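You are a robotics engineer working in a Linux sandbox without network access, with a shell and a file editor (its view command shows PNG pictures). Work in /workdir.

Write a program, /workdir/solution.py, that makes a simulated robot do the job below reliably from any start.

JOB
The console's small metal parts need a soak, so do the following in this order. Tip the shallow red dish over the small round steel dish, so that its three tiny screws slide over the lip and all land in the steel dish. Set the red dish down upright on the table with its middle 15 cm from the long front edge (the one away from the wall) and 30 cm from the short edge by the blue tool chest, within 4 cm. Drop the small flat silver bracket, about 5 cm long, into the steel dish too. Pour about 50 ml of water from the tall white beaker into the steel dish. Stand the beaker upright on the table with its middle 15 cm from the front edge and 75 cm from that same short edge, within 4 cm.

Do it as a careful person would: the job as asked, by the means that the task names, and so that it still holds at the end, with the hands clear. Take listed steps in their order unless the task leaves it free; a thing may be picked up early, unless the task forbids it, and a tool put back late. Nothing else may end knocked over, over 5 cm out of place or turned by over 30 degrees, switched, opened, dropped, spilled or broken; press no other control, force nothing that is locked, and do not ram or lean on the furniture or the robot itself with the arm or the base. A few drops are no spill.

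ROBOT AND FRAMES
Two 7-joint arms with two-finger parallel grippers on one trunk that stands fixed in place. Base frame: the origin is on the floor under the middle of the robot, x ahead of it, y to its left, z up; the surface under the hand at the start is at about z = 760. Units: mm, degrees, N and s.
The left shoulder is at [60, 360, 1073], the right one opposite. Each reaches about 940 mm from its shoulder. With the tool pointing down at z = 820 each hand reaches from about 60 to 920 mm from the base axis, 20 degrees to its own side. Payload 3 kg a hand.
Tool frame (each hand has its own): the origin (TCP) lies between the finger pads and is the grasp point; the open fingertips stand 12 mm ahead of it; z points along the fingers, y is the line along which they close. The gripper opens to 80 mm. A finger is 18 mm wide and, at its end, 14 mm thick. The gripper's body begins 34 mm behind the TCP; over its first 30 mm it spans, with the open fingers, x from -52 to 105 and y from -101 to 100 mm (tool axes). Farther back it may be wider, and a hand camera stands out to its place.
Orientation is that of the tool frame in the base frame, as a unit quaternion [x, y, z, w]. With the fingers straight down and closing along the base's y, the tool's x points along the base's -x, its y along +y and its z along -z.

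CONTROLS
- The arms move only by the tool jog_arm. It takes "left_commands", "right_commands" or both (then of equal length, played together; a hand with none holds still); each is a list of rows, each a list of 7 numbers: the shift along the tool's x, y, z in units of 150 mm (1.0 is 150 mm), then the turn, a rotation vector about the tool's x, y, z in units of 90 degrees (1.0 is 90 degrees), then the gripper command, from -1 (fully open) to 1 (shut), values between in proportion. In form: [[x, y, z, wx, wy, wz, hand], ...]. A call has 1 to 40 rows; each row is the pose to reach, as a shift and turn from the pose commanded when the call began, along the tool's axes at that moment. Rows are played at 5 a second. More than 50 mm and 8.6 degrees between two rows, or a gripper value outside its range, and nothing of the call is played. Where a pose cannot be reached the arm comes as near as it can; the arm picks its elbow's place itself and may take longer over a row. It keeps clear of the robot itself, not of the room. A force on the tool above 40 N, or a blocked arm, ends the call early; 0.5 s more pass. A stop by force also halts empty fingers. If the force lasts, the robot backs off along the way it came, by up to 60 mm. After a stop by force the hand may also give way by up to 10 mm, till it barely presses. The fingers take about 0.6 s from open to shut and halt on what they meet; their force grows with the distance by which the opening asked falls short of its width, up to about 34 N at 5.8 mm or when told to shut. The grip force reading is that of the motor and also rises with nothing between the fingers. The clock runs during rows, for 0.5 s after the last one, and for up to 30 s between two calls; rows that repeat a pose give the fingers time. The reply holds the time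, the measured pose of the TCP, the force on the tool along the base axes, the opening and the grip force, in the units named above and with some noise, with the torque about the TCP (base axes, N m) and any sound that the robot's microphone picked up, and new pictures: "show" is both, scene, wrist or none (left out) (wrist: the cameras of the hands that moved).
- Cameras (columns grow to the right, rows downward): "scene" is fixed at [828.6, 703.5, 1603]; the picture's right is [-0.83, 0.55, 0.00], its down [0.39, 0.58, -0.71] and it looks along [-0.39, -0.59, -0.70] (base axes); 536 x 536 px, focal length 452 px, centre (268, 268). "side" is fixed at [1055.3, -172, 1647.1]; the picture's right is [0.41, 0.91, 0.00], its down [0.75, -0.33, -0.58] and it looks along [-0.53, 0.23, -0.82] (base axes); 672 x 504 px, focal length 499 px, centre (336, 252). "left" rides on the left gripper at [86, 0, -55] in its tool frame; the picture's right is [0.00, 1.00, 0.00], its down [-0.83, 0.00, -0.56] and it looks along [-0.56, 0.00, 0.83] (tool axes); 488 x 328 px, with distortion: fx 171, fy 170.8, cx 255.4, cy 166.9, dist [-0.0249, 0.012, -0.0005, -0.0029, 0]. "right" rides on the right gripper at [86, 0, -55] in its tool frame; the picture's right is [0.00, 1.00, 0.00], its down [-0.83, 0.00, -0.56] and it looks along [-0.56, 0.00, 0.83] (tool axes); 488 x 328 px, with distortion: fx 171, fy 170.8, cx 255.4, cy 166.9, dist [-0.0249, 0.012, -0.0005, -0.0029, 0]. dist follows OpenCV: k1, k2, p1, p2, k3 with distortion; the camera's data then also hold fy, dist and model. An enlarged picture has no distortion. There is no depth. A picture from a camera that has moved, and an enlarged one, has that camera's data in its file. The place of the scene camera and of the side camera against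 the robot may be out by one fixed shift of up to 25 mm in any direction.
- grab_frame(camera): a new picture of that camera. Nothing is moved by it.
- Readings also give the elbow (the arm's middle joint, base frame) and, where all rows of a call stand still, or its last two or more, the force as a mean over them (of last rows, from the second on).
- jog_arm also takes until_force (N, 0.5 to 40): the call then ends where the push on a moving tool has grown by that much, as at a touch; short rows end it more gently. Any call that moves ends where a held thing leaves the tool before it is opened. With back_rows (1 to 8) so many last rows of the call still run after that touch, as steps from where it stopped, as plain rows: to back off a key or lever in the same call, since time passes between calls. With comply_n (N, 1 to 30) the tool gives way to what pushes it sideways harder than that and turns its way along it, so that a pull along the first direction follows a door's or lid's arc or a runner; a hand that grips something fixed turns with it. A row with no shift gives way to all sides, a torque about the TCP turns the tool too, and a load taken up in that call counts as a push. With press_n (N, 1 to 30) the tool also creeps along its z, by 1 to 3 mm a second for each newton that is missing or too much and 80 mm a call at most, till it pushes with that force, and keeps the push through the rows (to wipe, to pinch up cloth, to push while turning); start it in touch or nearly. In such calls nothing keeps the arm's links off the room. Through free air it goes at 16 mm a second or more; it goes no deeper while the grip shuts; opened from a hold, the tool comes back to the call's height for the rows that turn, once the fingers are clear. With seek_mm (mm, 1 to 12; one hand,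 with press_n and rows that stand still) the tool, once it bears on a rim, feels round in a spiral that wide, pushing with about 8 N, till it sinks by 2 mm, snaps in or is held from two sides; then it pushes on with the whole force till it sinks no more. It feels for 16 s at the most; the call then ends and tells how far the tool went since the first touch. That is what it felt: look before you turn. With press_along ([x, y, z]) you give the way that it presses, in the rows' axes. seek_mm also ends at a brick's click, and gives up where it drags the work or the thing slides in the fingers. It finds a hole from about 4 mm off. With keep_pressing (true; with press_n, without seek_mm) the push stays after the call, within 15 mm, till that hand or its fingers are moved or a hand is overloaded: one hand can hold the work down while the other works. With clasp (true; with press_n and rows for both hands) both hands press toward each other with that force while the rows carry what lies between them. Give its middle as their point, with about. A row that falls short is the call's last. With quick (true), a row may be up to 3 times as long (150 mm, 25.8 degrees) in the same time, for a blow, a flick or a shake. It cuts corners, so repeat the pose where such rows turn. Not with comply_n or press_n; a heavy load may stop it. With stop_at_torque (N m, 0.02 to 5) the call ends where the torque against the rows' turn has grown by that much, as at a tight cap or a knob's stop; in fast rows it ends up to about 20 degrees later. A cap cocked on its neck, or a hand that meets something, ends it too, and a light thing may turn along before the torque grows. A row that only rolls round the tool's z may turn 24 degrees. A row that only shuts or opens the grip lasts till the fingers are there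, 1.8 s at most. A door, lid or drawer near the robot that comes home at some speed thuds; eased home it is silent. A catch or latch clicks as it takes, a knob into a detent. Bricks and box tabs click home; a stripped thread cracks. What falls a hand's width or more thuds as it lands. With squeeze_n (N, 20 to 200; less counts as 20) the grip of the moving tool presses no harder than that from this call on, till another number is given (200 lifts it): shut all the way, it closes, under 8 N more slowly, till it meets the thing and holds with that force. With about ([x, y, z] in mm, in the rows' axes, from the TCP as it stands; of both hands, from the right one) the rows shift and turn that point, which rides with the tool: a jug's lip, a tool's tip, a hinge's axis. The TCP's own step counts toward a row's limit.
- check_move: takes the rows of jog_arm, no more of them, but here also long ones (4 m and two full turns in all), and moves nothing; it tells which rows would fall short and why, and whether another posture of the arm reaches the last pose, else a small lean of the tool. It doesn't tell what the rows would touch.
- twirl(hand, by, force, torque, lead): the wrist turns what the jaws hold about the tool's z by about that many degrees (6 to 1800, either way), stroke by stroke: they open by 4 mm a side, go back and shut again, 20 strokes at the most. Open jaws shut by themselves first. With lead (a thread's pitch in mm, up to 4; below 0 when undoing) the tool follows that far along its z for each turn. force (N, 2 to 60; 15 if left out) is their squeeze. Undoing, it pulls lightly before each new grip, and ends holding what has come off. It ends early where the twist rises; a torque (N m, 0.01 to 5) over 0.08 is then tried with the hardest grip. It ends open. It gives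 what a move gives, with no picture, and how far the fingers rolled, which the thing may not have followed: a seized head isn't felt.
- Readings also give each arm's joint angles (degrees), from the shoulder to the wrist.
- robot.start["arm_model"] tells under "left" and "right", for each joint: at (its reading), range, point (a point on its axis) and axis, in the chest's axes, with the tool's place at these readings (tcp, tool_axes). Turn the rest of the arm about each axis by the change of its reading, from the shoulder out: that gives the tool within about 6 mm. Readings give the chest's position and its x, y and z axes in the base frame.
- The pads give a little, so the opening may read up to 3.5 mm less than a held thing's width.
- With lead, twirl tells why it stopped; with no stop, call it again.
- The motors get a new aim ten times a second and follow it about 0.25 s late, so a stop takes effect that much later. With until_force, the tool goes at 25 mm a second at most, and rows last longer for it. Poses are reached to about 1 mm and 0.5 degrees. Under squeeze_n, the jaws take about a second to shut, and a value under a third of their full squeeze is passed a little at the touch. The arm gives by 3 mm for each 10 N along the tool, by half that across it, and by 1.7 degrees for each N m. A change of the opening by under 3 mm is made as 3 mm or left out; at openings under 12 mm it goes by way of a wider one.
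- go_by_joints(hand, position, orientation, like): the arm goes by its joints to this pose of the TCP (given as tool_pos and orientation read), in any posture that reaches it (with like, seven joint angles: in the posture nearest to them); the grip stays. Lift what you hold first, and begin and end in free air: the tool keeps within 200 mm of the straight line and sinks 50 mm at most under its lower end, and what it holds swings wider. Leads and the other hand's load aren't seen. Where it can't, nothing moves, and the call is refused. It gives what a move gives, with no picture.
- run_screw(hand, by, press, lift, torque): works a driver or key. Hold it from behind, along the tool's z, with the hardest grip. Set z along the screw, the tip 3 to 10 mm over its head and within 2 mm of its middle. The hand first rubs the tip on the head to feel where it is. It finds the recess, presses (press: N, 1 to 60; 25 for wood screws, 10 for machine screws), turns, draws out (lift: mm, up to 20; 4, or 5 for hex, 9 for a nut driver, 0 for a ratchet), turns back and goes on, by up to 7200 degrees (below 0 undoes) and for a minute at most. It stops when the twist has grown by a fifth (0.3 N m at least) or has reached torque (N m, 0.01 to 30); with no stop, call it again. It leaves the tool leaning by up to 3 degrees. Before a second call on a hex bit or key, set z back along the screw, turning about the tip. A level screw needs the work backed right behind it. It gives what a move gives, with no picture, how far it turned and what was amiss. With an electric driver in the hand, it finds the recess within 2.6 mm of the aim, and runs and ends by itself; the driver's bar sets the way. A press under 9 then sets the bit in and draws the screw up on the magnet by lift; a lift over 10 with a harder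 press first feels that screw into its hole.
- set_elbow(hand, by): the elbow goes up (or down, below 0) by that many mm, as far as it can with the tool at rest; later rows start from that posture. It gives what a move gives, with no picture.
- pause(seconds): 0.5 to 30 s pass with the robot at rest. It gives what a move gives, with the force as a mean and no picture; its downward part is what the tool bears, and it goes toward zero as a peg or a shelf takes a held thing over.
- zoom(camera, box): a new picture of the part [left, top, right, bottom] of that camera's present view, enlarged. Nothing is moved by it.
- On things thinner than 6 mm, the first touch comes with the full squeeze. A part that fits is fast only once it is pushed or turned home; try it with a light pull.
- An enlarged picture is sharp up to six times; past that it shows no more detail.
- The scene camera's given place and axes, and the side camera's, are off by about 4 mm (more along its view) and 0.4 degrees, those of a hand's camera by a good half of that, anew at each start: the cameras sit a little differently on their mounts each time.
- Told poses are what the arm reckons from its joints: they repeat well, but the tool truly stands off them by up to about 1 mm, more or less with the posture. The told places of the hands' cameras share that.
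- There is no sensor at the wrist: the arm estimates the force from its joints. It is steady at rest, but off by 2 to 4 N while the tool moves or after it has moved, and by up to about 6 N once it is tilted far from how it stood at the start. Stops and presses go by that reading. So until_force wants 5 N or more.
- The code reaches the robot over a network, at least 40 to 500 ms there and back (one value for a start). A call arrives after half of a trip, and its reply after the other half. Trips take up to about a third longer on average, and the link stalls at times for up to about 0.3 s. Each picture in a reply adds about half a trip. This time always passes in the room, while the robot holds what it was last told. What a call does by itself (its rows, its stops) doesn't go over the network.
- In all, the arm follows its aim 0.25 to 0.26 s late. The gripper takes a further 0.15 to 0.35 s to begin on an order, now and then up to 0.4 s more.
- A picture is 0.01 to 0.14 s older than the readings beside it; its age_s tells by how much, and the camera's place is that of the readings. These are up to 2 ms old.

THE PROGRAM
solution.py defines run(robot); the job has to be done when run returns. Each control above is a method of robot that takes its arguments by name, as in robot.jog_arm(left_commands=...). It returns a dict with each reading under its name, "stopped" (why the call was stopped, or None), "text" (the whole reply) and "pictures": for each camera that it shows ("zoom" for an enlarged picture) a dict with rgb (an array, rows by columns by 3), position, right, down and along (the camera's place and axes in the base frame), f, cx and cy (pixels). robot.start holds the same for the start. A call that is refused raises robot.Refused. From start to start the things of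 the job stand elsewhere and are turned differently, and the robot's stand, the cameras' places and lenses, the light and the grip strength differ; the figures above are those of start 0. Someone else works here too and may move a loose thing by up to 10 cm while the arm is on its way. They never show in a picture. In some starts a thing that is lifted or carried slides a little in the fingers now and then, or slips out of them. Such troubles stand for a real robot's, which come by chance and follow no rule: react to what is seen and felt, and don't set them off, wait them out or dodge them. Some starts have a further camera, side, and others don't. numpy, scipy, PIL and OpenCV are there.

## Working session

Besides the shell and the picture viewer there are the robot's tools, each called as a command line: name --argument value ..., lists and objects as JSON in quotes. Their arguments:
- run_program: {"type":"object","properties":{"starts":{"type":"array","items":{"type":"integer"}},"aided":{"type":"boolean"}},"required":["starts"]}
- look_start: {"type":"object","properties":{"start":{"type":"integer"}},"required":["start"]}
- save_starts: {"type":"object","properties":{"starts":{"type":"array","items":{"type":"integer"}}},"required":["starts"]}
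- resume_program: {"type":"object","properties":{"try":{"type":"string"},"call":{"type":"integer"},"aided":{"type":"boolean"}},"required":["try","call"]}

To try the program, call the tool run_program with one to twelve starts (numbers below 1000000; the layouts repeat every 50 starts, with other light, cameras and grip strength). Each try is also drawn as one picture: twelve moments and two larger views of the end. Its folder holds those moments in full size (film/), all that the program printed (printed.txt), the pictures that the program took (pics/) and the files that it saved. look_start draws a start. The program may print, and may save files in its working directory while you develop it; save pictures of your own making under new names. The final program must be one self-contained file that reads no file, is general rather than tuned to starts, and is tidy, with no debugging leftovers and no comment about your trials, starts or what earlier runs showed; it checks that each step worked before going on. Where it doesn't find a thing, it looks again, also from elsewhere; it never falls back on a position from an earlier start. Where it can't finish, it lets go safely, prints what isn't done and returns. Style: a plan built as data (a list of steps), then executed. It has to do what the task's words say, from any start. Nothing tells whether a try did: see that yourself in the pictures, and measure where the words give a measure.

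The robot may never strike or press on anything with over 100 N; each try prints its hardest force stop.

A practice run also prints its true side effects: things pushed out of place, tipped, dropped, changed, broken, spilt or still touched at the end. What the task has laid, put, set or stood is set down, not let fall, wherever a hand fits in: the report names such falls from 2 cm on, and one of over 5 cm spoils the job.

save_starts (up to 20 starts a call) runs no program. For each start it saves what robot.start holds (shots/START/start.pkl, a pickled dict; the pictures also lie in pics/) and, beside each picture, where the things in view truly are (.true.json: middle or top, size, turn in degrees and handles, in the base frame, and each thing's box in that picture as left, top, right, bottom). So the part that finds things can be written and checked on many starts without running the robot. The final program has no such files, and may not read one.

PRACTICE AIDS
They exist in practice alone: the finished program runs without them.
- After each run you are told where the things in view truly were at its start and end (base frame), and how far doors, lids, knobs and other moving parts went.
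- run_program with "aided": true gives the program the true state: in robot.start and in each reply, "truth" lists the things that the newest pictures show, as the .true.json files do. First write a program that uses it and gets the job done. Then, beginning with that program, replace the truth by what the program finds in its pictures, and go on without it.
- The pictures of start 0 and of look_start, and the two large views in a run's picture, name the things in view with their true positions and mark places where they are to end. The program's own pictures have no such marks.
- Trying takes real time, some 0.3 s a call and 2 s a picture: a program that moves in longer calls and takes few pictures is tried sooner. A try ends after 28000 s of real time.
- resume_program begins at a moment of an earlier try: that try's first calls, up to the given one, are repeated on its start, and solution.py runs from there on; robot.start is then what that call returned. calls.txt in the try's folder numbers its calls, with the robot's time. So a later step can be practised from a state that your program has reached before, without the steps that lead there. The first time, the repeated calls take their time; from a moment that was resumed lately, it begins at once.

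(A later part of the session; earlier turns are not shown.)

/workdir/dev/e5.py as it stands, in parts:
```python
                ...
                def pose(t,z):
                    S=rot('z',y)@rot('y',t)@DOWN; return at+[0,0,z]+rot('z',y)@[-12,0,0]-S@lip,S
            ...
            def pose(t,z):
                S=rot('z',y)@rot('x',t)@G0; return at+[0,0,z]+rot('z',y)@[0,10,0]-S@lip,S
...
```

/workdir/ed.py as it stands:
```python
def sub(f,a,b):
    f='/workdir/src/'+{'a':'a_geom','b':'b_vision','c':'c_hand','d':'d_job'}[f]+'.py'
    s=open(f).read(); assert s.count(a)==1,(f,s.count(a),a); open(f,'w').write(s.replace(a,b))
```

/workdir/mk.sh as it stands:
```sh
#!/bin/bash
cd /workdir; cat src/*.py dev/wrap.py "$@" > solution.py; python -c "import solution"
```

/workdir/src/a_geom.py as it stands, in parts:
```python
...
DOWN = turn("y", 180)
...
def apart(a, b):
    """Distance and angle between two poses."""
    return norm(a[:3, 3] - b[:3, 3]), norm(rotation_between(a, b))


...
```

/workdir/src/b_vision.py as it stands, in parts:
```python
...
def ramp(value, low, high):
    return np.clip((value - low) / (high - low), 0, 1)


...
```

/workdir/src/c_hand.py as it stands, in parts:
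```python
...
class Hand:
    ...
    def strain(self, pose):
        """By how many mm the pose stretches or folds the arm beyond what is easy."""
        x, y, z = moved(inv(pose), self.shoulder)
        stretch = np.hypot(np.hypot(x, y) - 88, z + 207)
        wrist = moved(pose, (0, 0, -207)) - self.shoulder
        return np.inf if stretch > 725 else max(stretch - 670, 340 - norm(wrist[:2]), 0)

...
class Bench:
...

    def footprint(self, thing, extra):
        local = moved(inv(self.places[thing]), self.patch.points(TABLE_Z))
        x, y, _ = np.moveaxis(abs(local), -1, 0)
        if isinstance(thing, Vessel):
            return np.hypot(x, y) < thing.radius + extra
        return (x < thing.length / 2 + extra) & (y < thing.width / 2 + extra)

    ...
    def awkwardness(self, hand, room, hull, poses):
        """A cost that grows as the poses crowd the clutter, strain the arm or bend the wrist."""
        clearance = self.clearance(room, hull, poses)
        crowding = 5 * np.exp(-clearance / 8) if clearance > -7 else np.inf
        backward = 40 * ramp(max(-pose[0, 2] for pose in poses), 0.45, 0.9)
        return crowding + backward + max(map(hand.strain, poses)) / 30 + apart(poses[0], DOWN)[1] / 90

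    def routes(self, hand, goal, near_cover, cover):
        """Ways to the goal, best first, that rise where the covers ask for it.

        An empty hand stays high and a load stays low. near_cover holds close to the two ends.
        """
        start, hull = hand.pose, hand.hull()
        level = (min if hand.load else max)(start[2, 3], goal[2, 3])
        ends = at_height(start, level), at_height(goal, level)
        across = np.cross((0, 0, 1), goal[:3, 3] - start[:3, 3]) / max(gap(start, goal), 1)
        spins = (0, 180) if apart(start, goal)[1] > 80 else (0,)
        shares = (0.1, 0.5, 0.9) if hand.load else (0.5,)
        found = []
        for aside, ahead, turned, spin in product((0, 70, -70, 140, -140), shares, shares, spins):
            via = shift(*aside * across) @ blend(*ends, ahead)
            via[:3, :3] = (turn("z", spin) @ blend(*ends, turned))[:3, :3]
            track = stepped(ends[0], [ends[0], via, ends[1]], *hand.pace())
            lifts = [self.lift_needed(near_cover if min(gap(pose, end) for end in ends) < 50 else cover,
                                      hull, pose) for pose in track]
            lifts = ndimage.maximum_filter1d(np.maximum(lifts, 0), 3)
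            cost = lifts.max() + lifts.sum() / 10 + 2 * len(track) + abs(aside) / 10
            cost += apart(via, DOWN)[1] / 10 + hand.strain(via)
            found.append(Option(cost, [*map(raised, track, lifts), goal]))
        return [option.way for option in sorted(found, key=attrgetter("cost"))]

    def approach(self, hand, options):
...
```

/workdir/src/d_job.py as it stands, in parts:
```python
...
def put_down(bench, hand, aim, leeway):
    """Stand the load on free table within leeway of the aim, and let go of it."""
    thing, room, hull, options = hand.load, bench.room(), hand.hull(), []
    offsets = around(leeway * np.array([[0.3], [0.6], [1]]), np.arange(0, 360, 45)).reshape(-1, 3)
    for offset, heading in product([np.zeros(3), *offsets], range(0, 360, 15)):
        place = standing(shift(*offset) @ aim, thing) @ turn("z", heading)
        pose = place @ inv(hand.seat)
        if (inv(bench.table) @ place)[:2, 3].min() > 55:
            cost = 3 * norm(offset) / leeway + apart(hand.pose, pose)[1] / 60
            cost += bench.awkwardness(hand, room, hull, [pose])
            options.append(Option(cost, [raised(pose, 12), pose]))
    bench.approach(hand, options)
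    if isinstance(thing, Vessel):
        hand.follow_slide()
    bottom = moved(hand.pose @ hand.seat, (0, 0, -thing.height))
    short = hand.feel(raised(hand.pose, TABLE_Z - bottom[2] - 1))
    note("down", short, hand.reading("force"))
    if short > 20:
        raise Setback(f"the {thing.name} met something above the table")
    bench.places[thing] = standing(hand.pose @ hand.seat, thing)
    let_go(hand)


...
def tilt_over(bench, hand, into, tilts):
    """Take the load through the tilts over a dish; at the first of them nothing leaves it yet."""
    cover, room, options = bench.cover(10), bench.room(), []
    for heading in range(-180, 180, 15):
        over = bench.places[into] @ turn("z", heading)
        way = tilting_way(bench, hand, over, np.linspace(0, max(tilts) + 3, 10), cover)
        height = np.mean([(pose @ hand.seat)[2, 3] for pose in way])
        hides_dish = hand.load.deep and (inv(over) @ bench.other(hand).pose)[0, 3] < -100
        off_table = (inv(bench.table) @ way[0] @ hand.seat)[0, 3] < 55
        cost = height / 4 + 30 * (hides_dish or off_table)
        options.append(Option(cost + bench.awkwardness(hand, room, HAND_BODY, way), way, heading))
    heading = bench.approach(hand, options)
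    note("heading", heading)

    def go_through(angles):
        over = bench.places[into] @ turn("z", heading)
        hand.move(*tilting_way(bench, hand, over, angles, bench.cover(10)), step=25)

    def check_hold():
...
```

```bash
cd /workdir; cat src/b_vision.py; cat dev/wrap.py; cat sm.sh nt.sh ed.py; cat t8.py; cat t4.py; cat rl.py
```

```text
# ---------------------------------------------------------------- pictures

def ramp(value, low, high):
    return np.clip((value - low) / (high - low), 0, 1)


class View:
    """A picture that is read at points in space.

    Its layers hold, per pixel, the tone (log red/green, log green/blue, log green, each
    less that of the brown table top) and how far the pixel is table, grey or red.
    """

    def __init__(self, picture, tool=None, opening=0.0):
        self.camera, self.tool, self.opening = picture, tool, opening
        self.eye = np.array(picture["position"], float)
        self.axes = np.array([picture[axis] for axis in ("right", "down", "along")], float)
        self.size = np.array(picture["rgb"].shape[1::-1])
        logs = np.log(cv2.GaussianBlur(np.float32(picture["rgb"]), (0, 0), 0.6) + 8)
        tone = np.dstack([logs[..., 0] - logs[..., 1], logs[..., 1] - logs[..., 2], logs[..., 1]])
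        brown = np.float32([0.31, 0.27, 4.45])
        brownish = (abs(tone - brown) < [0.12, 0.15, 0.5]).all(axis=-1)
        if brownish.mean() > 0.1:
            brown = np.median(tone[brownish], axis=0)
        tone -= brown
        redder, yellower, lighter = tone.transpose(2, 0, 1)
        table = (abs(redder) < 0.12) & (abs(yellower) < 0.12) & (redder + yellower > -0.17)
        self.layers = {
            "tone": tone,
            "marks": np.tanh((tone - 0.8 * cv2.GaussianBlur(tone, (0, 0), 3)) * np.float32([4, 4, 3])),
            "table": np.float32(table & (lighter > -0.65) & (lighter < 0.55)),
            "grey": ramp(-redder - yellower, 0.15, 0.35) * ramp(redder, -0.6, -0.45)
            * ramp(-redder, 0.02, 0.12),
            "red": ramp(redder - yellower, 0.1, 0.35) * ramp(redder, -0.15, 0.05),
        }

    def corrected(self, offset):
        """This view, with its camera moved by an offset in the tool frame."""
        self.eye = self.camera["position"] + self.tool[:3, :3] @ offset
        return self

    def pixels(self, points):
        camera = self.camera
        local = (np.asarray(points, float) - self.eye) @ self.axes.T
        depth = np.maximum(local[..., 2], 1.0)
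        x, y = local[..., 0] / depth, local[..., 1] / depth
        if camera.get("dist") is not None:
            k1, k2, p1, p2, k3 = camera["dist"]
            r2 = x * x + y * y
            gain = 1 + r2 * (k1 + r2 * (k2 + r2 * k3))
            x, y = (x * gain + 2 * p1 * x * y + p2 * (r2 + 2 * x * x),
                    y * gain + p1 * (r2 + 2 * y * y) + 2 * p2 * x * y)
        return np.stack([camera["cx"] + camera["f"] * x,
                         camera["cy"] + camera.get("fy", camera["f"]) * y], axis=-1)

    def behind_hand(self, points):
        """Which points the camera's own fingers and gripper body hide."""
        hidden = np.zeros(points.shape[:-1], bool)
        if self.tool is not None:
            eye = moved(inv(self.tool), self.eye)
            rays = moved(inv(self.tool), points) - eye
            for face in (10, -10):
                share = (face - eye[0]) / np.minimum(rays[..., 0], -1e-6)
                y, z = eye[1] + share * rays[..., 1], eye[2] + share * rays[..., 2]
                beside = abs(y) - self.opening / 2
                finger = (z < 16) & (beside > -3) & (beside < 18 + 14 * ramp(-z, 0, 20))
                hidden |= (share < 1) & (finger | (z < -31 - face / 5))
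        return hidden

    def blank_out(self, points):
        """Take the outline of the points out of sight."""
        outline = cv2.convexHull(np.int32(np.clip(self.pixels(points), -5000, 5000)))
        inside = cv2.fillConvexPoly(np.zeros(self.size[::-1], np.uint8), outline, 1) > 0
        for layer in self.layers.values():
            layer[inside] = np.nan

    def read(self, layer, points):
        """A layer's values at a 2-d array of points; NaN where a point is not in sight."""
        where = self.pixels(points)
        lost = ((where < 1) | (where > self.size - 1)).any(axis=-1) | self.behind_hand(points)
        where = np.float32(np.clip(where, 0, self.size) - 0.5)
        values = cv2.remap(self.layers[layer], where[..., 0], where[..., 1], cv2.INTER_LINEAR)
        values[lost] = np.nan
        return values


class Patch:
    """A level rectangle of the room, in square cells."""

    def __init__(self, low, high, cell):
        self.cell = cell
        self.x = np.arange(low[0], high[0], cell)[:, None]
        self.y = np.arange(low[1], high[1], cell)[None, :]

    @classmethod
    def about(cls, pose, reach, cell):
        return cls(pose[:2, 3] - reach, pose[:2, 3] + reach, cell)

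    def points(self, z):
        return xyz(self.x, self.y, z)

    def distances(self, pose):
        return np.hypot(self.x - pose[0, 3], self.y - pose[1, 3])

    def cells(self, points):
        """Row and column of the cells nearest to the points."""
        first, last = (self.x[0, 0], self.y[0, 0]), (self.x.size - 1, self.y.size - 1)
        index = np.clip(np.rint((points[..., :2] - first) / self.cell), 0, last).astype(int)
        return index[..., 0], index[..., 1]

    def offsets(self, reach):
        """The x and y of the cells of a kernel that reaches so far from its middle."""
        count = int(reach / self.cell) + 1
        return np.mgrid[-count:count + 1, -count:count + 1] * self.cell

    def peak(self, score):
        row, column = np.unravel_index(np.argmax(score), score.shape)
        return score[row, column], self.x[row, 0], self.y[0, column]


WORKSPACE = ((100, -800), (1050, 800))


def correlate(image, kernel):
    return cv2.filter2D(np.float32(np.nan_to_num(image)), -1, np.float32(kernel),
                        borderType=cv2.BORDER_CONSTANT)


def mean_over(image, mask):
    return correlate(image, mask / mask.sum())


# ---------------------------------------------------------------- finding things

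def find_edge(views, inward, span):
    """The table's edge whose inward normal is near the angle inward: sharpness, normal, offset.

    The edge is the sharp line at which the longest stretch of plain table top begins.
    """
    offsets = np.arange(-900, 700, 2.0)[:, None]
    best = (0.0, None, None)
    for angle in inward + np.arange(-12, 12.1, 0.5):
        points = moved(turn("z", angle), xyz(offsets, np.arange(*span, 10), TABLE_Z))
        tone = np.hstack([view.read("tone", points) for view in views]) * [3, 3, 1]
        table = np.hstack([view.read("table", points) for view in views]) > 0.5
        step = norm(np.roll(tone, 2, axis=0) - np.roll(tone, -2, axis=0), axis=-1)
        seen = np.maximum(np.isfinite(step).sum(axis=1), 15)
        sharp = np.nansum(ramp(step, 0.15, 0.45), axis=1) / seen
        stretches, count = ndimage.label((sharp < 0.4) & (table.sum(axis=1) / seen > 0.5))
        if count:
            first = np.argmax(stretches == 1 + np.bincount(stretches)[1:].argmax())
            line = sharp * (abs(np.arange(len(sharp)) - first + 2) <= 2)
            if line.sum() / 5 > best[0]:
                best = (line.sum() / 5, around(1, angle)[:2], offsets[line.argmax(), 0])
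    return best


def find_table(views):
    """The frame of the table's front right corner: x away from the front edge, y to the left."""
    rightmost = sorted(views, key=lambda view: view.eye[1])[:2]
    sharp_front, front, front_offset = find_edge(views, 0, (-450, 500))
    sharp_side, side, side_offset = find_edge(rightmost, 90, (-750, -380))
    if min(sharp_front, sharp_side) < 0.4 or abs(front @ side) > 0.07:
        return None
    corner = np.linalg.solve([front, side], [front_offset, side_offset])
    return shift(*corner, TABLE_Z) @ turn("z", np.degrees(np.arctan2(front[1], front[0])))


def best_views(scores):
    """The mean of the three best views' scores in each cell."""
    return np.sort(scores, axis=0)[-3:].mean(axis=0)


def spot_vessel(views, patch, allowed, vessel):
    """Where a round rim of the vessel's size, height and colour shows best: score and pose."""
    x, y = patch.offsets(vessel.radius + 14)
    radius, bearing = np.hypot(x, y), np.arctan2(y, x)
    rim = np.exp(-((radius - vessel.radius) / 2.5) ** 2)
    rim /= rim.sum()
    outside = abs(radius - vessel.radius - 9) < 4
    points = patch.points(TABLE_Z + vessel.height)
    scores = []
    for view in views:
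        tone = view.read("tone", points) * [3, 3, 1]
        dx, dy = np.gradient(tone, patch.cell, axis=(0, 1))
        energy = (dx * dx + dy * dy).sum(axis=-1) + 0.04 ** 2
        roundness = (correlate((dx * dx - dy * dy).sum(axis=-1) / energy, rim * np.cos(2 * bearing))
                     + correlate((2 * dx * dy).sum(axis=-1) / energy, rim * np.sin(2 * bearing)))
        colour = view.read(vessel.colour, points)
        filled = mean_over(colour, radius < vessel.radius - 2) - 0.7 * mean_over(colour, outside)
        found = np.maximum(roundness, 0) * np.maximum(filled, 0)
        scores.append((found + 3 * ndimage.maximum_filter(found, 3)) / 4)
    best, x, y = patch.peak(best_views(scores) * allowed)
    return best, shift(x, y, TABLE_Z + vessel.height)


def spot_plate(views, patch, allowed, plate, fine=False):
    """Where a silvery strip of the plate's size lies: score and pose.

    A coarse search also asks for bare table round the strip. A fine one, in a single view,
    allows for the upright ends, which make the strip look longer.
    """
    x, y = patch.offsets(plate.length / 2 + 20)
    points = patch.points(TABLE_Z + 1)
    ray = points.mean(axis=(0, 1)) - views[0].eye
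    overhang = fine * ray * (plate.height - 1) / -ray[2]
    layers = []
    for view in views:
        redder, yellower, lighter = view.read("tone", points).transpose(2, 0, 1)
        shade = np.minimum(ndimage.gaussian_filter(np.nan_to_num(lighter), 10 / patch.cell), 0)
        shaded = (lighter < -0.45) & (abs(redder + 0.06) < 0.18) & (abs(yellower + 0.06) < 0.2)
        bare = np.nan_to_num(np.maximum(view.read("table", points), shaded), nan=0.8)
        layers.append((view.read("grey", points) * ramp(lighter - shade, -0.25, 0.15), bare))
    found = []
    for angle in range(0, 180, 2 if fine else 15):
        extra = overhang @ around(0.5, angle)
        local = moved(shift(-extra, 0, 0) @ turn("z", -angle), xyz(x, y, 0))
        along, across = abs(local[..., 0]) - abs(extra), abs(local[..., 1])
        beyond = np.maximum(along - plate.length / 2, across - plate.width / 2)
        strip = ramp(-beyond, -patch.cell / 2, patch.cell / 2)
        ends = along >= plate.length / 4
        scores = []
        for silver, bare in layers:
            inside = np.sqrt(abs(mean_over(silver, strip * ends) * mean_over(silver, strip * ~ends)))
            beside = mean_over(silver, (beyond < 6) * (1 - strip))
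            alone = 1 if fine else mean_over(bare, abs(beyond - 9) < 3) ** 3
            scores.append(np.maximum(inside - beside, 0) * alone)
        found.append((*patch.peak(best_views(scores) * allowed), angle))
    best, x, y, angle = max(found)
    return best, shift(x, y, TABLE_Z + plate.height) @ turn("z", angle)


def fit_rim(view, vessel, posed, values):
    """Fit the values of a vessel's pose posed(*values) to the outer edge of its rim.

    Returns the values and the share of the visible rim that agrees with them.
    """
    angles = np.arange(0, 360, 2.0)
    contrast = {RED_DISH: (1, -0.5, 0), STEEL_DISH: (-1, -1, 0), BEAKER: (-1, -1, 1)}[vessel]

    def misfit(values):
        normal, middle = posed(*values)[:3, 2:].T
        hits = view.eye + rays * ((middle - view.eye) @ normal / (rays @ normal))[:, None]
        return norm(hits - middle, axis=1) - vessel.radius

    for span in (10, 6, 3, 1.5):
        radii, cell = np.linspace(vessel.radius - span, vessel.radius + span, 61, retstep=True)
        ring = moved(posed(*values), around(radii[:, None], angles))
        signal = view.read("tone", ring) @ contrast
        seen = np.flatnonzero(np.isfinite(signal).all(axis=0))
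        if len(seen) < len(angles) / 4:
            return values, 0.0
        rise = ndimage.gaussian_filter1d(signal[:, seen], 0.4 / cell, axis=0, order=1)
        rays = ring[rise.argmin(axis=0), seen] - view.eye
        values = optimize.least_squares(misfit, values, loss="cauchy", f_scale=span / 6).x
    return values, np.mean(abs(misfit(values)) < 0.5)


def rim_slide(view, vessel, pose, direction):
    """How far along the direction the near side of a vessel's rim shows off that pose."""
    eye = moved(inv(pose), view.eye)
    angles = np.degrees(np.arctan2(eye[1], eye[0])) + np.arange(-40, 41)
    slides, cell = np.linspace(-6, 0.25 * vessel.height + 7, 300, retstep=True)
    rim = moved(pose, around(vessel.inner(0), angles))
    tone = view.read("tone", rim + slides[:, None, None] * direction)
    step = ndimage.gaussian_filter1d(tone * [3, 3, 1], 0.3 / cell, axis=0, order=1)
    edge = ndimage.maximum_filter1d(np.nan_to_num(norm(step, axis=-1)), int(1.5 / cell), axis=0)
    return slides[np.sqrt(edge).mean(axis=1).argmax()]


def parts_area(view, vessel, pose):
    """The square millimetres of a dish's smooth floor that show the fine detail of parts."""
    patch = Patch.about(pose, vessel.radius, 0.4)
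    floor = patch.points(TABLE_Z + 2)
    x, y, _ = np.moveaxis(floor - pose[:3, 3], -1, 0)
    radius = np.maximum(np.hypot(x, y), patch.cell)
    light = np.nan_to_num(view.read("tone", floor)[..., 2])
    detail = ndimage.gaussian_filter(light, 1) - ndimage.gaussian_filter(light, 4)
    dx, dy = np.gradient(detail, patch.cell)
    along_wall = abs(dx * y - dy * x) / radius
    edges = np.where(radius > 0.68 * vessel.foot_radius, along_wall, np.hypot(dx, dy))
    edges *= radius < vessel.inner(vessel.height)
    return (ndimage.gaussian_filter(edges, 2.5) > 0.04).sum() * patch.cell ** 2


def water_level(view, vessel, pose):
    """How far under the rim the far wall turns darker and bluer, or None if it nowhere does."""
    away = moved(inv(pose), view.eye)
    angles = np.degrees(np.arctan2(-away[1], -away[0])) + np.arange(-60, 61)
    depths, cell = np.linspace(8, vessel.height - 12, 1000, retstep=True)
    wall = around(vessel.inner(depths[:, None]), angles, -depths[:, None])
    tone = view.read("tone", moved(pose, wall))
    mouth = away + (wall - away) * (away[2] / (away[2] + depths))[:, None, None]
    tone[norm(mouth, axis=-1) > vessel.inner(0) - 3] = np.nan
    fine, broad = (np.nan_to_num(ndimage.gaussian_filter1d(tone, blur / cell, axis=0, order=1))
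                   / cell for blur in (0.5, 1.2))
    darker = np.clip(-fine[..., 2], -0.08, 0.08).mean(axis=1)
    bluer = -(broad[..., 0] + broad[..., 1] / 2).mean(axis=1)
    line = np.argmax(darker * (abs(depths - depths[bluer.argmax()]) < 2))
    return depths[line] if bluer.max() > 0.004 and darker[line] > 0.01 else None


def surface_points(view, neighbours):
    """Points on the clutter: along each sight line, where a neighbouring view shows the same."""
    patch = Patch(view.eye[:2] + (-120, -330), view.eye[:2] + (430, 330), 2.5)
    ground = patch.points(TABLE_Z)
    upward = (view.eye - ground) / (view.eye[2] - TABLE_Z)
    marks = view.read("marks", ground)
    rises = np.arange(0, 200, 5.0)
    costs = []
    for rise in rises:
        sides = []
        for other in neighbours:
            difference = abs(other.read("marks", ground + rise * upward) - marks)
            difference = np.fmin(cv2.transform(difference, np.ones((1, 3))), 0.8)
            sides.append(sum(cv2.GaussianBlur(difference, (0, 0), blur) for blur in (1.5, 4)))
        costs.append(np.min(sides, axis=0) + 0.3 * np.max(sides, axis=0))
    costs = np.array(costs)
    rise = rises[costs.argmin(axis=0)]
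    rival = np.where(abs(rises[:, None, None] - rise) > 15, costs, np.inf).min(axis=0)
    sure = (costs.min(axis=0) < 0.8 * rival) & (view.read("table", ground) < 0.5)
    return (ground + rise[..., None] * upward)[sure]


def measure_relief(sweeps, patch):
    """The clutter's height over the table in each cell, as at least two views find it.

    Plain things give no height. They are taken to rise until the table shows past them.
    """
    maps = []
    for views in sweeps:
        for index, view in enumerate(views):
            neighbours = views[max(index - 1, 0):index] + views[index + 1:index + 2]
            points = surface_points(view, neighbours)
            see_through = sum(other.read("table", points[None])[0] > 0.9 for other in views)
            points = points[see_through < 2]
            heights = np.zeros((patch.x.size, patch.y.size))
            np.maximum.at(heights, patch.cells(points), points[:, 2] - TABLE_Z)
            maps.append(ndimage.grey_closing(heights, 3))
    measured = ndimage.grey_closing(ndimage.median_filter(np.sort(maps, axis=0)[-2], 3), 5)
    solid, assumed = ndimage.minimum_filter(measured, 3) < 10, 0
    for rise in range(0, 55, 5):
        table = np.array([view.read("table", patch.points(TABLE_Z + rise))
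                          for views in sweeps for view in views])
        solid &= ((table > 0.9).sum(axis=0) == 0) & (np.isfinite(table).sum(axis=0) > 1)
        assumed += 5 * solid
    return np.maximum(measured, ndimage.grey_opening(ndimage.median_filter(assumed, 3), 4))


# ---- development wrapper
import pickle, traceback
np.set_printoptions(precision=1, suppress=True, linewidth=200)
_LOG, _NOTES, _STASH, _TRUTH = [], [], {}, {}
_NAMES = {RED_DISH: 'screw dish', STEEL_DISH: 'steel rinse dish', BEAKER: 'water beaker', BRACKET: 'drive bracket', 'table': 'work table'}
def note(*a):
    t = next((r['time_s'] for n, k, r in _LOG[::-1] if 'time_s' in r), 0)
    _NOTES.append('[%d %.0fs] ' % (len(_LOG) - 1, t) + ' '.join('%.2f' % v if isinstance(v, (float, np.floating)) else str(v) for v in a))
def stash(k, v): _STASH[k] = v
def error(thing, pose):
    t = _TRUTH.get(_NAMES[thing])
    if not t: return ''
    if thing == 'table': return 'err %s' % (pose[:2, 3] - (np.array(t['centre'][:2]) - [520, 870]))
    o = 'err %s' % (moved(pose, (0, 0, -thing.height / 2)) - t['centre'])
    if thing is BRACKET: o += ' %.0f deg' % ((np.degrees(np.arctan2(pose[1, 0], pose[0, 0])) - t['yaw'] + 90) % 180 - 90)
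    return o + ' tilt %.0f/%s' % (tilt_of(pose), t.get('tilt'))
class _Rec:
    def __init__(s, r):
        s.r = r; s.start = r.start; s.Refused = r.Refused; s.add('start', {}, r.start)
    def add(s, n, kw, rep):
        _LOG.append((n, kw, rep)); _TRUTH.update({t['name']: t for t in rep.get('truth') or []})
        if rep.get('stopped'): note('STOP', rep['stopped'][:110])
        for l in rep.get('text', '').split('\n'):
            if 'sound' in l or 'heard' in l: note('SOUND', l)
    def __getattr__(s, n):
        def f(**kw):
            try: rep = getattr(s.r, n)(**kw)
            except s.Refused as e:
                _LOG.append((n, kw, {'text': 'refused ' + str(e)})); note('REFUSED', n, e); raise
            s.add(n, kw, rep); return rep
        return f
_run = run
def run(robot):
    try: _run(_Rec(robot))
    except Exception:
        note(traceback.format_exc()); print(traceback.format_exc()[-400:])
    pickle.dump((_LOG, _STASH), open('log.pkl', 'wb')); open('notes.txt', 'w').write('\n'.join(_NOTES) + '\n')
#!/bin/bash
# one-line digest per try
for d in $(ls -d /workdir/runs/$(printf %03d $1)_start* | sort -t t -k3 -n); do echo -n "${d##*start}: "; grep -h "SETBACK\|POURED\|grasp \|heading\|AREA\|no way\|rank\|OFFTRACK\|SOUND\|REFUSED\|NONE\|Error\|passed its" $d/notes.txt | sed 's/^\[\([0-9]*\) [0-9]*s\] SETBACK/SB@\1/; s/^\[[0-9]* [0-9]*s\] //; s/\([0-9]\)\.[0-9]*/\1/g; s/  */ /g; s/\[ /[/g; s/ \]/]/g; s/ dish//; s/AREA steel /A/; s/heading /h/; s/grasp right/gR/; s/grasp left/gL/; s/the //g' | cut -c1-60 | tr '\n' ';'; echo; done
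#!/bin/bash
# nt.sh run start from to
sed -n "/$3/,/${4:-zzzz}/p" /workdir/runs/$(printf %03d $1)_start$2/notes.txt | sed 's/ tilt 0\/0//; s/  */ /g; s/\[ /[/g; s/ \]/]/g; s/sight //; s/ dish//' | cut -c1-120
def sub(f,a,b):
    f='/workdir/src/'+{'a':'a_geom','b':'b_vision','c':'c_hand','d':'d_job'}[f]+'.py'
    s=open(f).read(); assert s.count(a)==1,(f,s.count(a),a); open(f,'w').write(s.replace(a,b))
from t4 import *
ims=[]
for r in runs(15)+[Run(13,13),Run(13,36)]:
    b=bench_of(r); h=b.hands['right']; im=drawH(b.heights(),str(r.start))
    h.first_miss=lambda w: None; b.withdraw=lambda h: None
    def mv(*p,**k):
        if h.load:
            print('   ',[int((q@h.seat)[2,3]-779) for q in p])
            for q in p:
                i,j=b.patch.cells((q@h.seat)[:3,3]); a,c=b.patch.cells(q[:3,3]); cv2.line(im,(int(j*4),int(i*4)),(int(c*4),int(a*4)),(255,255,255),1); cv2.circle(im,(int(j*4),int(i*4)),3,(255,0,0),-1)
        h.pose=p[-1]
    h.move=mv
    _,g=hover(b,h,RED_DISH); h.pose=raised(b.places.pop(RED_DISH)@g.tool,9); h.load=RED_DISH; h.seat=raised(g.seat,-3.5); h.reply=dict(h.reply,right_opening=3); h.slid=0
    def stop(): raise Setback()
    h.follow_slide=stop; t=time.time()
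    try: tilt_over(b,h,STEEL_DISH,[56,104])
    except Setback: pass
    print(r.start,eul(g.tool),eul(h.pose),'%.1f'%(time.time()-t)); t=time.time()
    try: put_down(b,h,b.table@shift(150,300,0),20)
    except Setback: print('%.1f'%(time.time()-t))
    ims.append(fit(im[80:700,280:900],400))
out(ims,4)
from rl import *
class Rob:
    def __init__(s,r): s.start=r.log[0][2]
def bench_of(r):
    b=Bench(Rob(r)); b.relief=r.stash['relief']
    for th in NAMES:
        t=r.truth(50,th); b.places[th]=shift(*t['centre'][:2],760+th.height)@turn('z',t['yaw'] if th is BRACKET else 0)
    t=r.truth(50,'work table'); b.table=shift(t['centre'][0]-520,t['centre'][1]-870,760)
    return b
def eul(p): return Rotation.from_matrix((p@DOWN)[:3,:3]).as_euler('ZXY',degrees=True).round().astype(int)
if __name__=='__main__':
  for r in runs(13):
    b=bench_of(r)
    for th,side in ((RED_DISH,'right'),(BRACKET,'right'),(BEAKER,'left')):
        room=b.room(th); t0=time.time()
        def send(h,f):
            L=sorted(f(h),key=lambda o:o.cost)
            print(r.start,th.name[:4],' | '.join('%.1f c%.0f s%.0f %s'%(o.cost,b.clearance(room,h.hull(o.choice.aperture),o.way[1:]),h.strain(o.way[-1]),eul(o.way[-1])) for o in L[:4]))
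            return h,L[0].choice
        b.send=send; hover(b,side,th)
  print(time.time()-t0)
import pickle,glob,sys,time
from lg import fit,lab
from mont import grid,save
exec(''.join(open(f).read() for f in sorted(glob.glob('/workdir/src/*.py'))))
np.set_printoptions(precision=1,suppress=True,linewidth=200)
def note(*a): pass
def error(*a): return ''
NAMES={RED_DISH:'screw dish',STEEL_DISH:'steel rinse dish',BEAKER:'water beaker',BRACKET:'drive bracket'}
class Run:
    def __init__(s,run,start=None):
        s.dir=glob.glob(f'/workdir/runs/{run:03d}_start{"*" if start is None else start}')[0]
        s.log,s.stash=pickle.load(open(s.dir+'/log.pkl','rb')); s.notes=open(s.dir+'/notes.txt').read().split('\n')
        s.start=int(s.dir.split('start')[1])
    def side(s,i): return s.log[i][1]['camera']
    def state(s,i,side=None):
        side=side or s.side(i)
        for n,k,r in s.log[i::-1]:
            if side+'_tool_pos' in r:
                T=shift(*r[side+'_tool_pos']); T[:3,:3]=Rotation.from_quat(r[side+'_orientation']).as_matrix(); return T,r[side+'_opening']
    def pic(s,i): return list(s.log[i][2]['pictures'].values())[0]
    def view(s,i): return View(s.pic(i),*s.state(i))
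    def truth(s,i,name):
        for n,k,r in s.log[i::-1]:
            for t in r.get('truth') or []:
                if t['name']==NAMES.get(name,name): return t
    def at(s,key): return [int(l[1:].split()[0]) for l in s.notes if l.startswith('[') and key in l]
    def img(s,i,w=480,pts=None,t=''):
        im=s.pic(i)['rgb']; k=w/max(im.shape[:2]); im=lab(fit(im,w),f'{s.start}:{i} {t}')
        if pts is not None:
            v=s.view(i); pts=pts[~v.behind_hand(pts)]
            for p in v.pixels(pts)*k:
                if abs(p).max()<3000: cv2.circle(im,(int(p[0]),int(p[1])),1,(0,255,0),-1)
        return im
def runs(run): return [Run(run,int(d.split('start')[1])) for d in sorted(glob.glob(f'/workdir/runs/{run:03d}_start*'),key=lambda d:int(d.split('start')[1]))]
def out(ims,nc=3): save('/workdir/v/a.png',grid(ims,nc))
def drawH(H,t=''):
    im=cv2.resize(cv2.applyColorMap(np.uint8(H*1.27),cv2.COLORMAP_TURBO)[...,::-1],None,fx=4,fy=4,interpolation=0).copy()
    for i in range(2,H.shape[0],5):
        for j in range(5,H.shape[1],7):
            if H[i,j]>0: cv2.putText(im,str(int(H[i,j])),(j*4-8,i*4+4),0,.33,(255,255,255),1)
    return lab(im,t)
```

```bash
cd /workdir; ls runs | tr '\n' ' '; ./sm.sh 15; grep -n "heading\|STOP\|SETBACK\|tilted" runs/015_start35/notes.txt | cut -c1-220; python t8.py | cut -c1-200
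```

```text
003_start0 004_start0 005_start0 006_start0 006_start1 006_start13 006_start2 006_start4 006_start8 007_start37 008_start13 008_start24 008_start36 009_start0 010_start0 011_start0 012_start0 013_start0 013_start1 013_start13 013_start2 013_start29 013_start36 013_start37 013_start8 014_start0 014_start29 014_start37 014_start8 015_start1 015_start26 015_start29 015_start35 015_start37 015_start8 016_start0 016_start13 016_start35 016_start8 1: A0;gR 4 18 [15 -18 0];h-45;A266;SB@79 red left fingers;gR 85 18 [0 18 0];gR 9 32 [45 0 0];STOP stopped in row 1 (right hand): force on tool passed its;SB@118 bracket left fingers;gR 10 32 [52 0 -0];SB@144 bracket left fingers;gR 12 32 [52 0 -0];A1101;gL 106 30 [0 -1 0];h-90;sight left steel 0 NONE;POURED 50;A1031;
8: A0;gR 2 18 [15 -18 -0];h-75;A245;gR 7 62 [-90 0 20];A1084;gL 96 30 [0 -1 0];h-90;sight left steel 0 NONE;POURED 57;A984;
26: A0; rank 1 2 2;gR 4 18 [0 -18 -0];h-75;A299;gR 13 62 [29 0 -19];OFFTRACK 4 0;A1165;gL 213 30 [-0 -1 12];h-90;sight left steel 0 NONE;POURED 48;A1093;
29: A0;gR 2 18 [30 -18 0];h-90;A302;gR 21 32 [75 0 -20];SB@94 bracket is no longer at its place; rank 1 29 23;gR 25 32 [82 0 -20];A1133;gL 85 30 [0 -1 -0];h-90;sight left steel 0 NONE;POURED 53;A1133;
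35: A0;gR 3 18 [-15 -18 -10];SB@68 red left fingers;sight right red 0 NONE;A0;gR 13 18 [15 -18 -0]; rank 1 213 212;h-180;SB@98 stopped in row 25 (right hand): arm was blocked (forea;SB@102 red left fingers;A265;gR 108 18 [0 18 -0];h165;A279;gR 3 62 [-105 0 0];A1157;gL 87 30 [0 -1 0];h-75;sight left steel 0 NONE;POURED 57;A1097;
37: A0; rank 1 6 5;gR 1 18 [-29 -18 -20];h-75;A209;gR 7 62 [60 0 0];A1255;gL 76 30 [-14 -1 25];h-75;sight left steel 0 NONE;sight right steel 0 0 23 [437 58] err [-2 14 -0] tilt 0/0 NO;SB@156 steel is no longer at its place;gL 71 30 [-15 -1 0];OFFTRACK 10 0;h-90;STOP stopped in row 2 (left hand): force on tool passed its ;SB@201 stopped in row 2 (left hand): force on tool passed it;OFFTRACK 4 0;OFFTRACK 8 0;SB@206 beaker is sliding out of fingers;OFFTRACK 8 0;SB@211 beaker is sliding out of fingers;
14:[68 94s] STOP stopped in row 8 (right hand): the held thing left the tool; the commanded pose is now the measured one
15:[68 94s] SETBACK the red dish left the fingers
25:[94 125s] heading -180
27:[98 134s] STOP stopped in row 25 (right hand): the arm was blocked (forearm on something outside); the commanded pose is now 
28:[98 134s] SETBACK stopped in row 25 (right hand): the arm was blocked (forearm on something outside); the commanded pose is now the measured one
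29:[102 146s] STOP stopped in row 21 (right hand): the held thing left the tool; the commanded pose is now the measured one
30:[102 146s] SETBACK the red dish left the fingers
38:[126 175s] heading 165
40:[130 186s] tilted 56 110 [523.  -13.1 900.6] [130.9, 98.5, -73.1, 135.2, -1.9, 9.2, 20.2]
44:[138 202s] STOP stopped in row 5 (right hand): the force on the tool changed by as much as was asked; the commanded pose now l
68:[201 276s] heading -75
73:[208 284s] tilted 49.17 62.00 [519.6  67.7 909.6] [27.8, 36.4, 16.8, 93.2, -31.4, 96.6, 70.0]
77:[214 294s] STOP stopped in row 5 (left hand): the force on the tool changed by as much as was asked; the commanded pose now li
    [9, 9, 20, 20, 20, 25, 25, 26, 26, 28, 29, 29, 29, 29, 28, 14, 14, 20]
1 [ 15 -18   0] [-90 -22   0] 1.1
    [14, 14, 47, 47, 47, 44, 31, 12, 12, 12, 12]
1.1
    [20, 29, 37, 37, 38, 38, 38, 34, 44, 44, 44, 44, 44, 44, 44, 44, 41, 12, 24]
8 [  0 -18   0] [  0 -22   0] 0.9
    [12, 12, 12, 12, 12, 12, 12, 12, 12, 14, 25, 31, 31, 31, 25, 12, 12, 12, 12, 12, 12]
1.0
    [20, 25, 32, 32, 33, 35, 35, 35, 35, 21, 24, 42, 43, 43, 44, 44, 44, 44, 44, 44, 44, 44, 44, 44, 34, 12, 12]
26 [ 15 -18  12] [ 15 -22  12] 1.0
    [12, 12, 12, 12, 12, 12, 12, 12, 12, 12, 12, 12, 12, 12, 12, 12, 12, 12, 12, 12, 12, 12, 12, 12, 12, 12]
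1.1
    [27, 28, 35, 36, 36, 36, 36, 36, 31, 30, 19, 19, 19, 11, 11, 11, 11, 10, 20, 22, 23, 30]
29 [ 30 -18   0] [  0 -22   0] 0.9
    [23, 41, 44, 44, 44, 44, 44, 44, 44, 32, 32, 32, 32, 32, 32, 12, 12, 12]
1.2
    [19, 31, 35, 35, 35, 39, 43, 43, 44, 44, 45, 55, 55, 55, 46, 41, 41, 18]
35 [-15 -18 -10] [ 15 -22 -10] 0.9
    [12, 12, 12, 12, 12, 12, 12, 12, 12, 12, 12, 12, 12, 12, 12, 12, 12, 12, 12, 12, 12]
1.1
    [26, 32, 69, 69, 69, 56, 50, 50, 50, 69, 69, 69, 66, 64, 61, 54, 45, 45, 41, 22, 30]
37 [-30 -18 -10] [  0 -22 -10] 0.9
    [22, 41, 44, 44, 44, 44, 44, 44, 44, 12, 12, 12, 12, 12, 12, 12, 12, 12, 12, 12]
1.3
    [19, 25, 30, 30, 30, 30, 30, 30, 30, 18, 11, 11, 11, 11, 11, 12, 12, 12]
13 [ 30 -18   0] [  0 -22   0] 1.0
    [28, 41, 44, 44, 44, 44, 44, 44, 44, 44, 44, 16, 12, 12]
1.2
    [13, 26, 31, 31, 31, 30, 30, 31, 28, 28, 29, 27, 26, 26, 26, 26, 32]
36 [  0 -18   0] [-75 -22   0] 1.0
    [26, 41, 44, 44, 44, 44, 44, 44, 44, 17, 12, 12, 12, 12, 12, 12]
1.4
```

View /workdir/start0/pics/000_side.png

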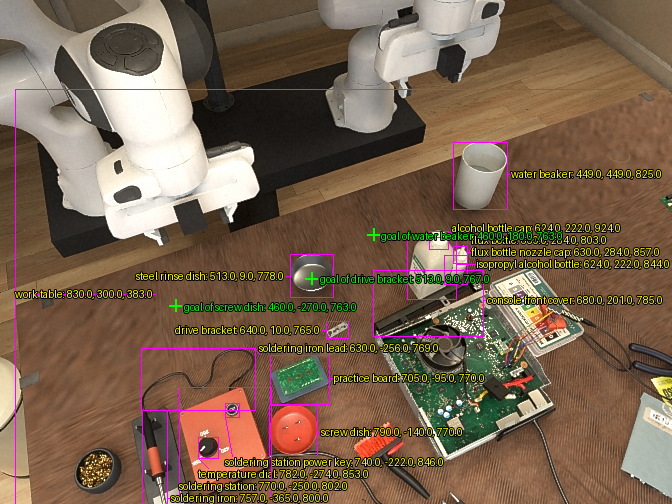

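```bash
cd /workdir; python - <<'E'
from ed import *
sub('c','''        backward = 40 * ramp(max(-pose[0, 2] for pose in poses), 0.45, 0.9)
        return crowding + backward + max(map(hand.strain, poses)) / 30 + apart(poses[0], DOWN)[1] / 90
''','''        ahead = np.array([pose[0, 2] for pose in poses])
        bending = 40 * max(ramp(-ahead, 0.6, 0.95) + ramp(ahead, 0.7, 0.95))
        return crowding + bending + max(map(hand.strain, poses)) / 30 + apart(poses[0], DOWN)[1] / 90
''')
sub('c','''            cost += apart(via, DOWN)[1] / 10 + hand.strain(via)
''','''            cost += apart(via, DOWN)[1] / 10 + hand.strain(via)
            if hand.load and not self.well_on_table(via @ hand.seat):
                cost += 200
''')
sub('c','''    def footprint(self, thing, extra):''','''    def well_on_table(self, pose):
        return (inv(self.table) @ pose)[:2, 3].min() > 55

    def footprint(self, thing, extra):''')
sub('d','''        if (inv(bench.table) @ place)[:2, 3].min() > 55:''','''        if bench.well_on_table(place):''')
sub('d','''        off_table = (inv(bench.table) @ way[0] @ hand.seat)[0, 3] < 55
        cost = height / 4 + 30 * (hides_dish or off_table)
''','''        cost = height / 4 + 30 * (hides_dish or not bench.well_on_table(way[0] @ hand.seat))
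''')
E
./mk.sh; python t8.py | grep -v "^    " | grep "\[" 
```

```text
1 [ 15 -18   0] [-15 -22   0] 0.9
8 [  0 -18   0] [  0 -22   0] 1.0
26 [ 15 -18  12] [ 15 -22  12] 1.0
29 [ 30 -18   0] [  0 -22   0] 0.8
35 [-15 -18 -10] [ 15 -22 -10] 0.8
37 [-30 -18 -10] [  0 -22 -10] 0.8
13 [ 30 -18   0] [  0 -22   0] 1.1
36 [  0 -18   0] [-45 -22   0] 1.1
```

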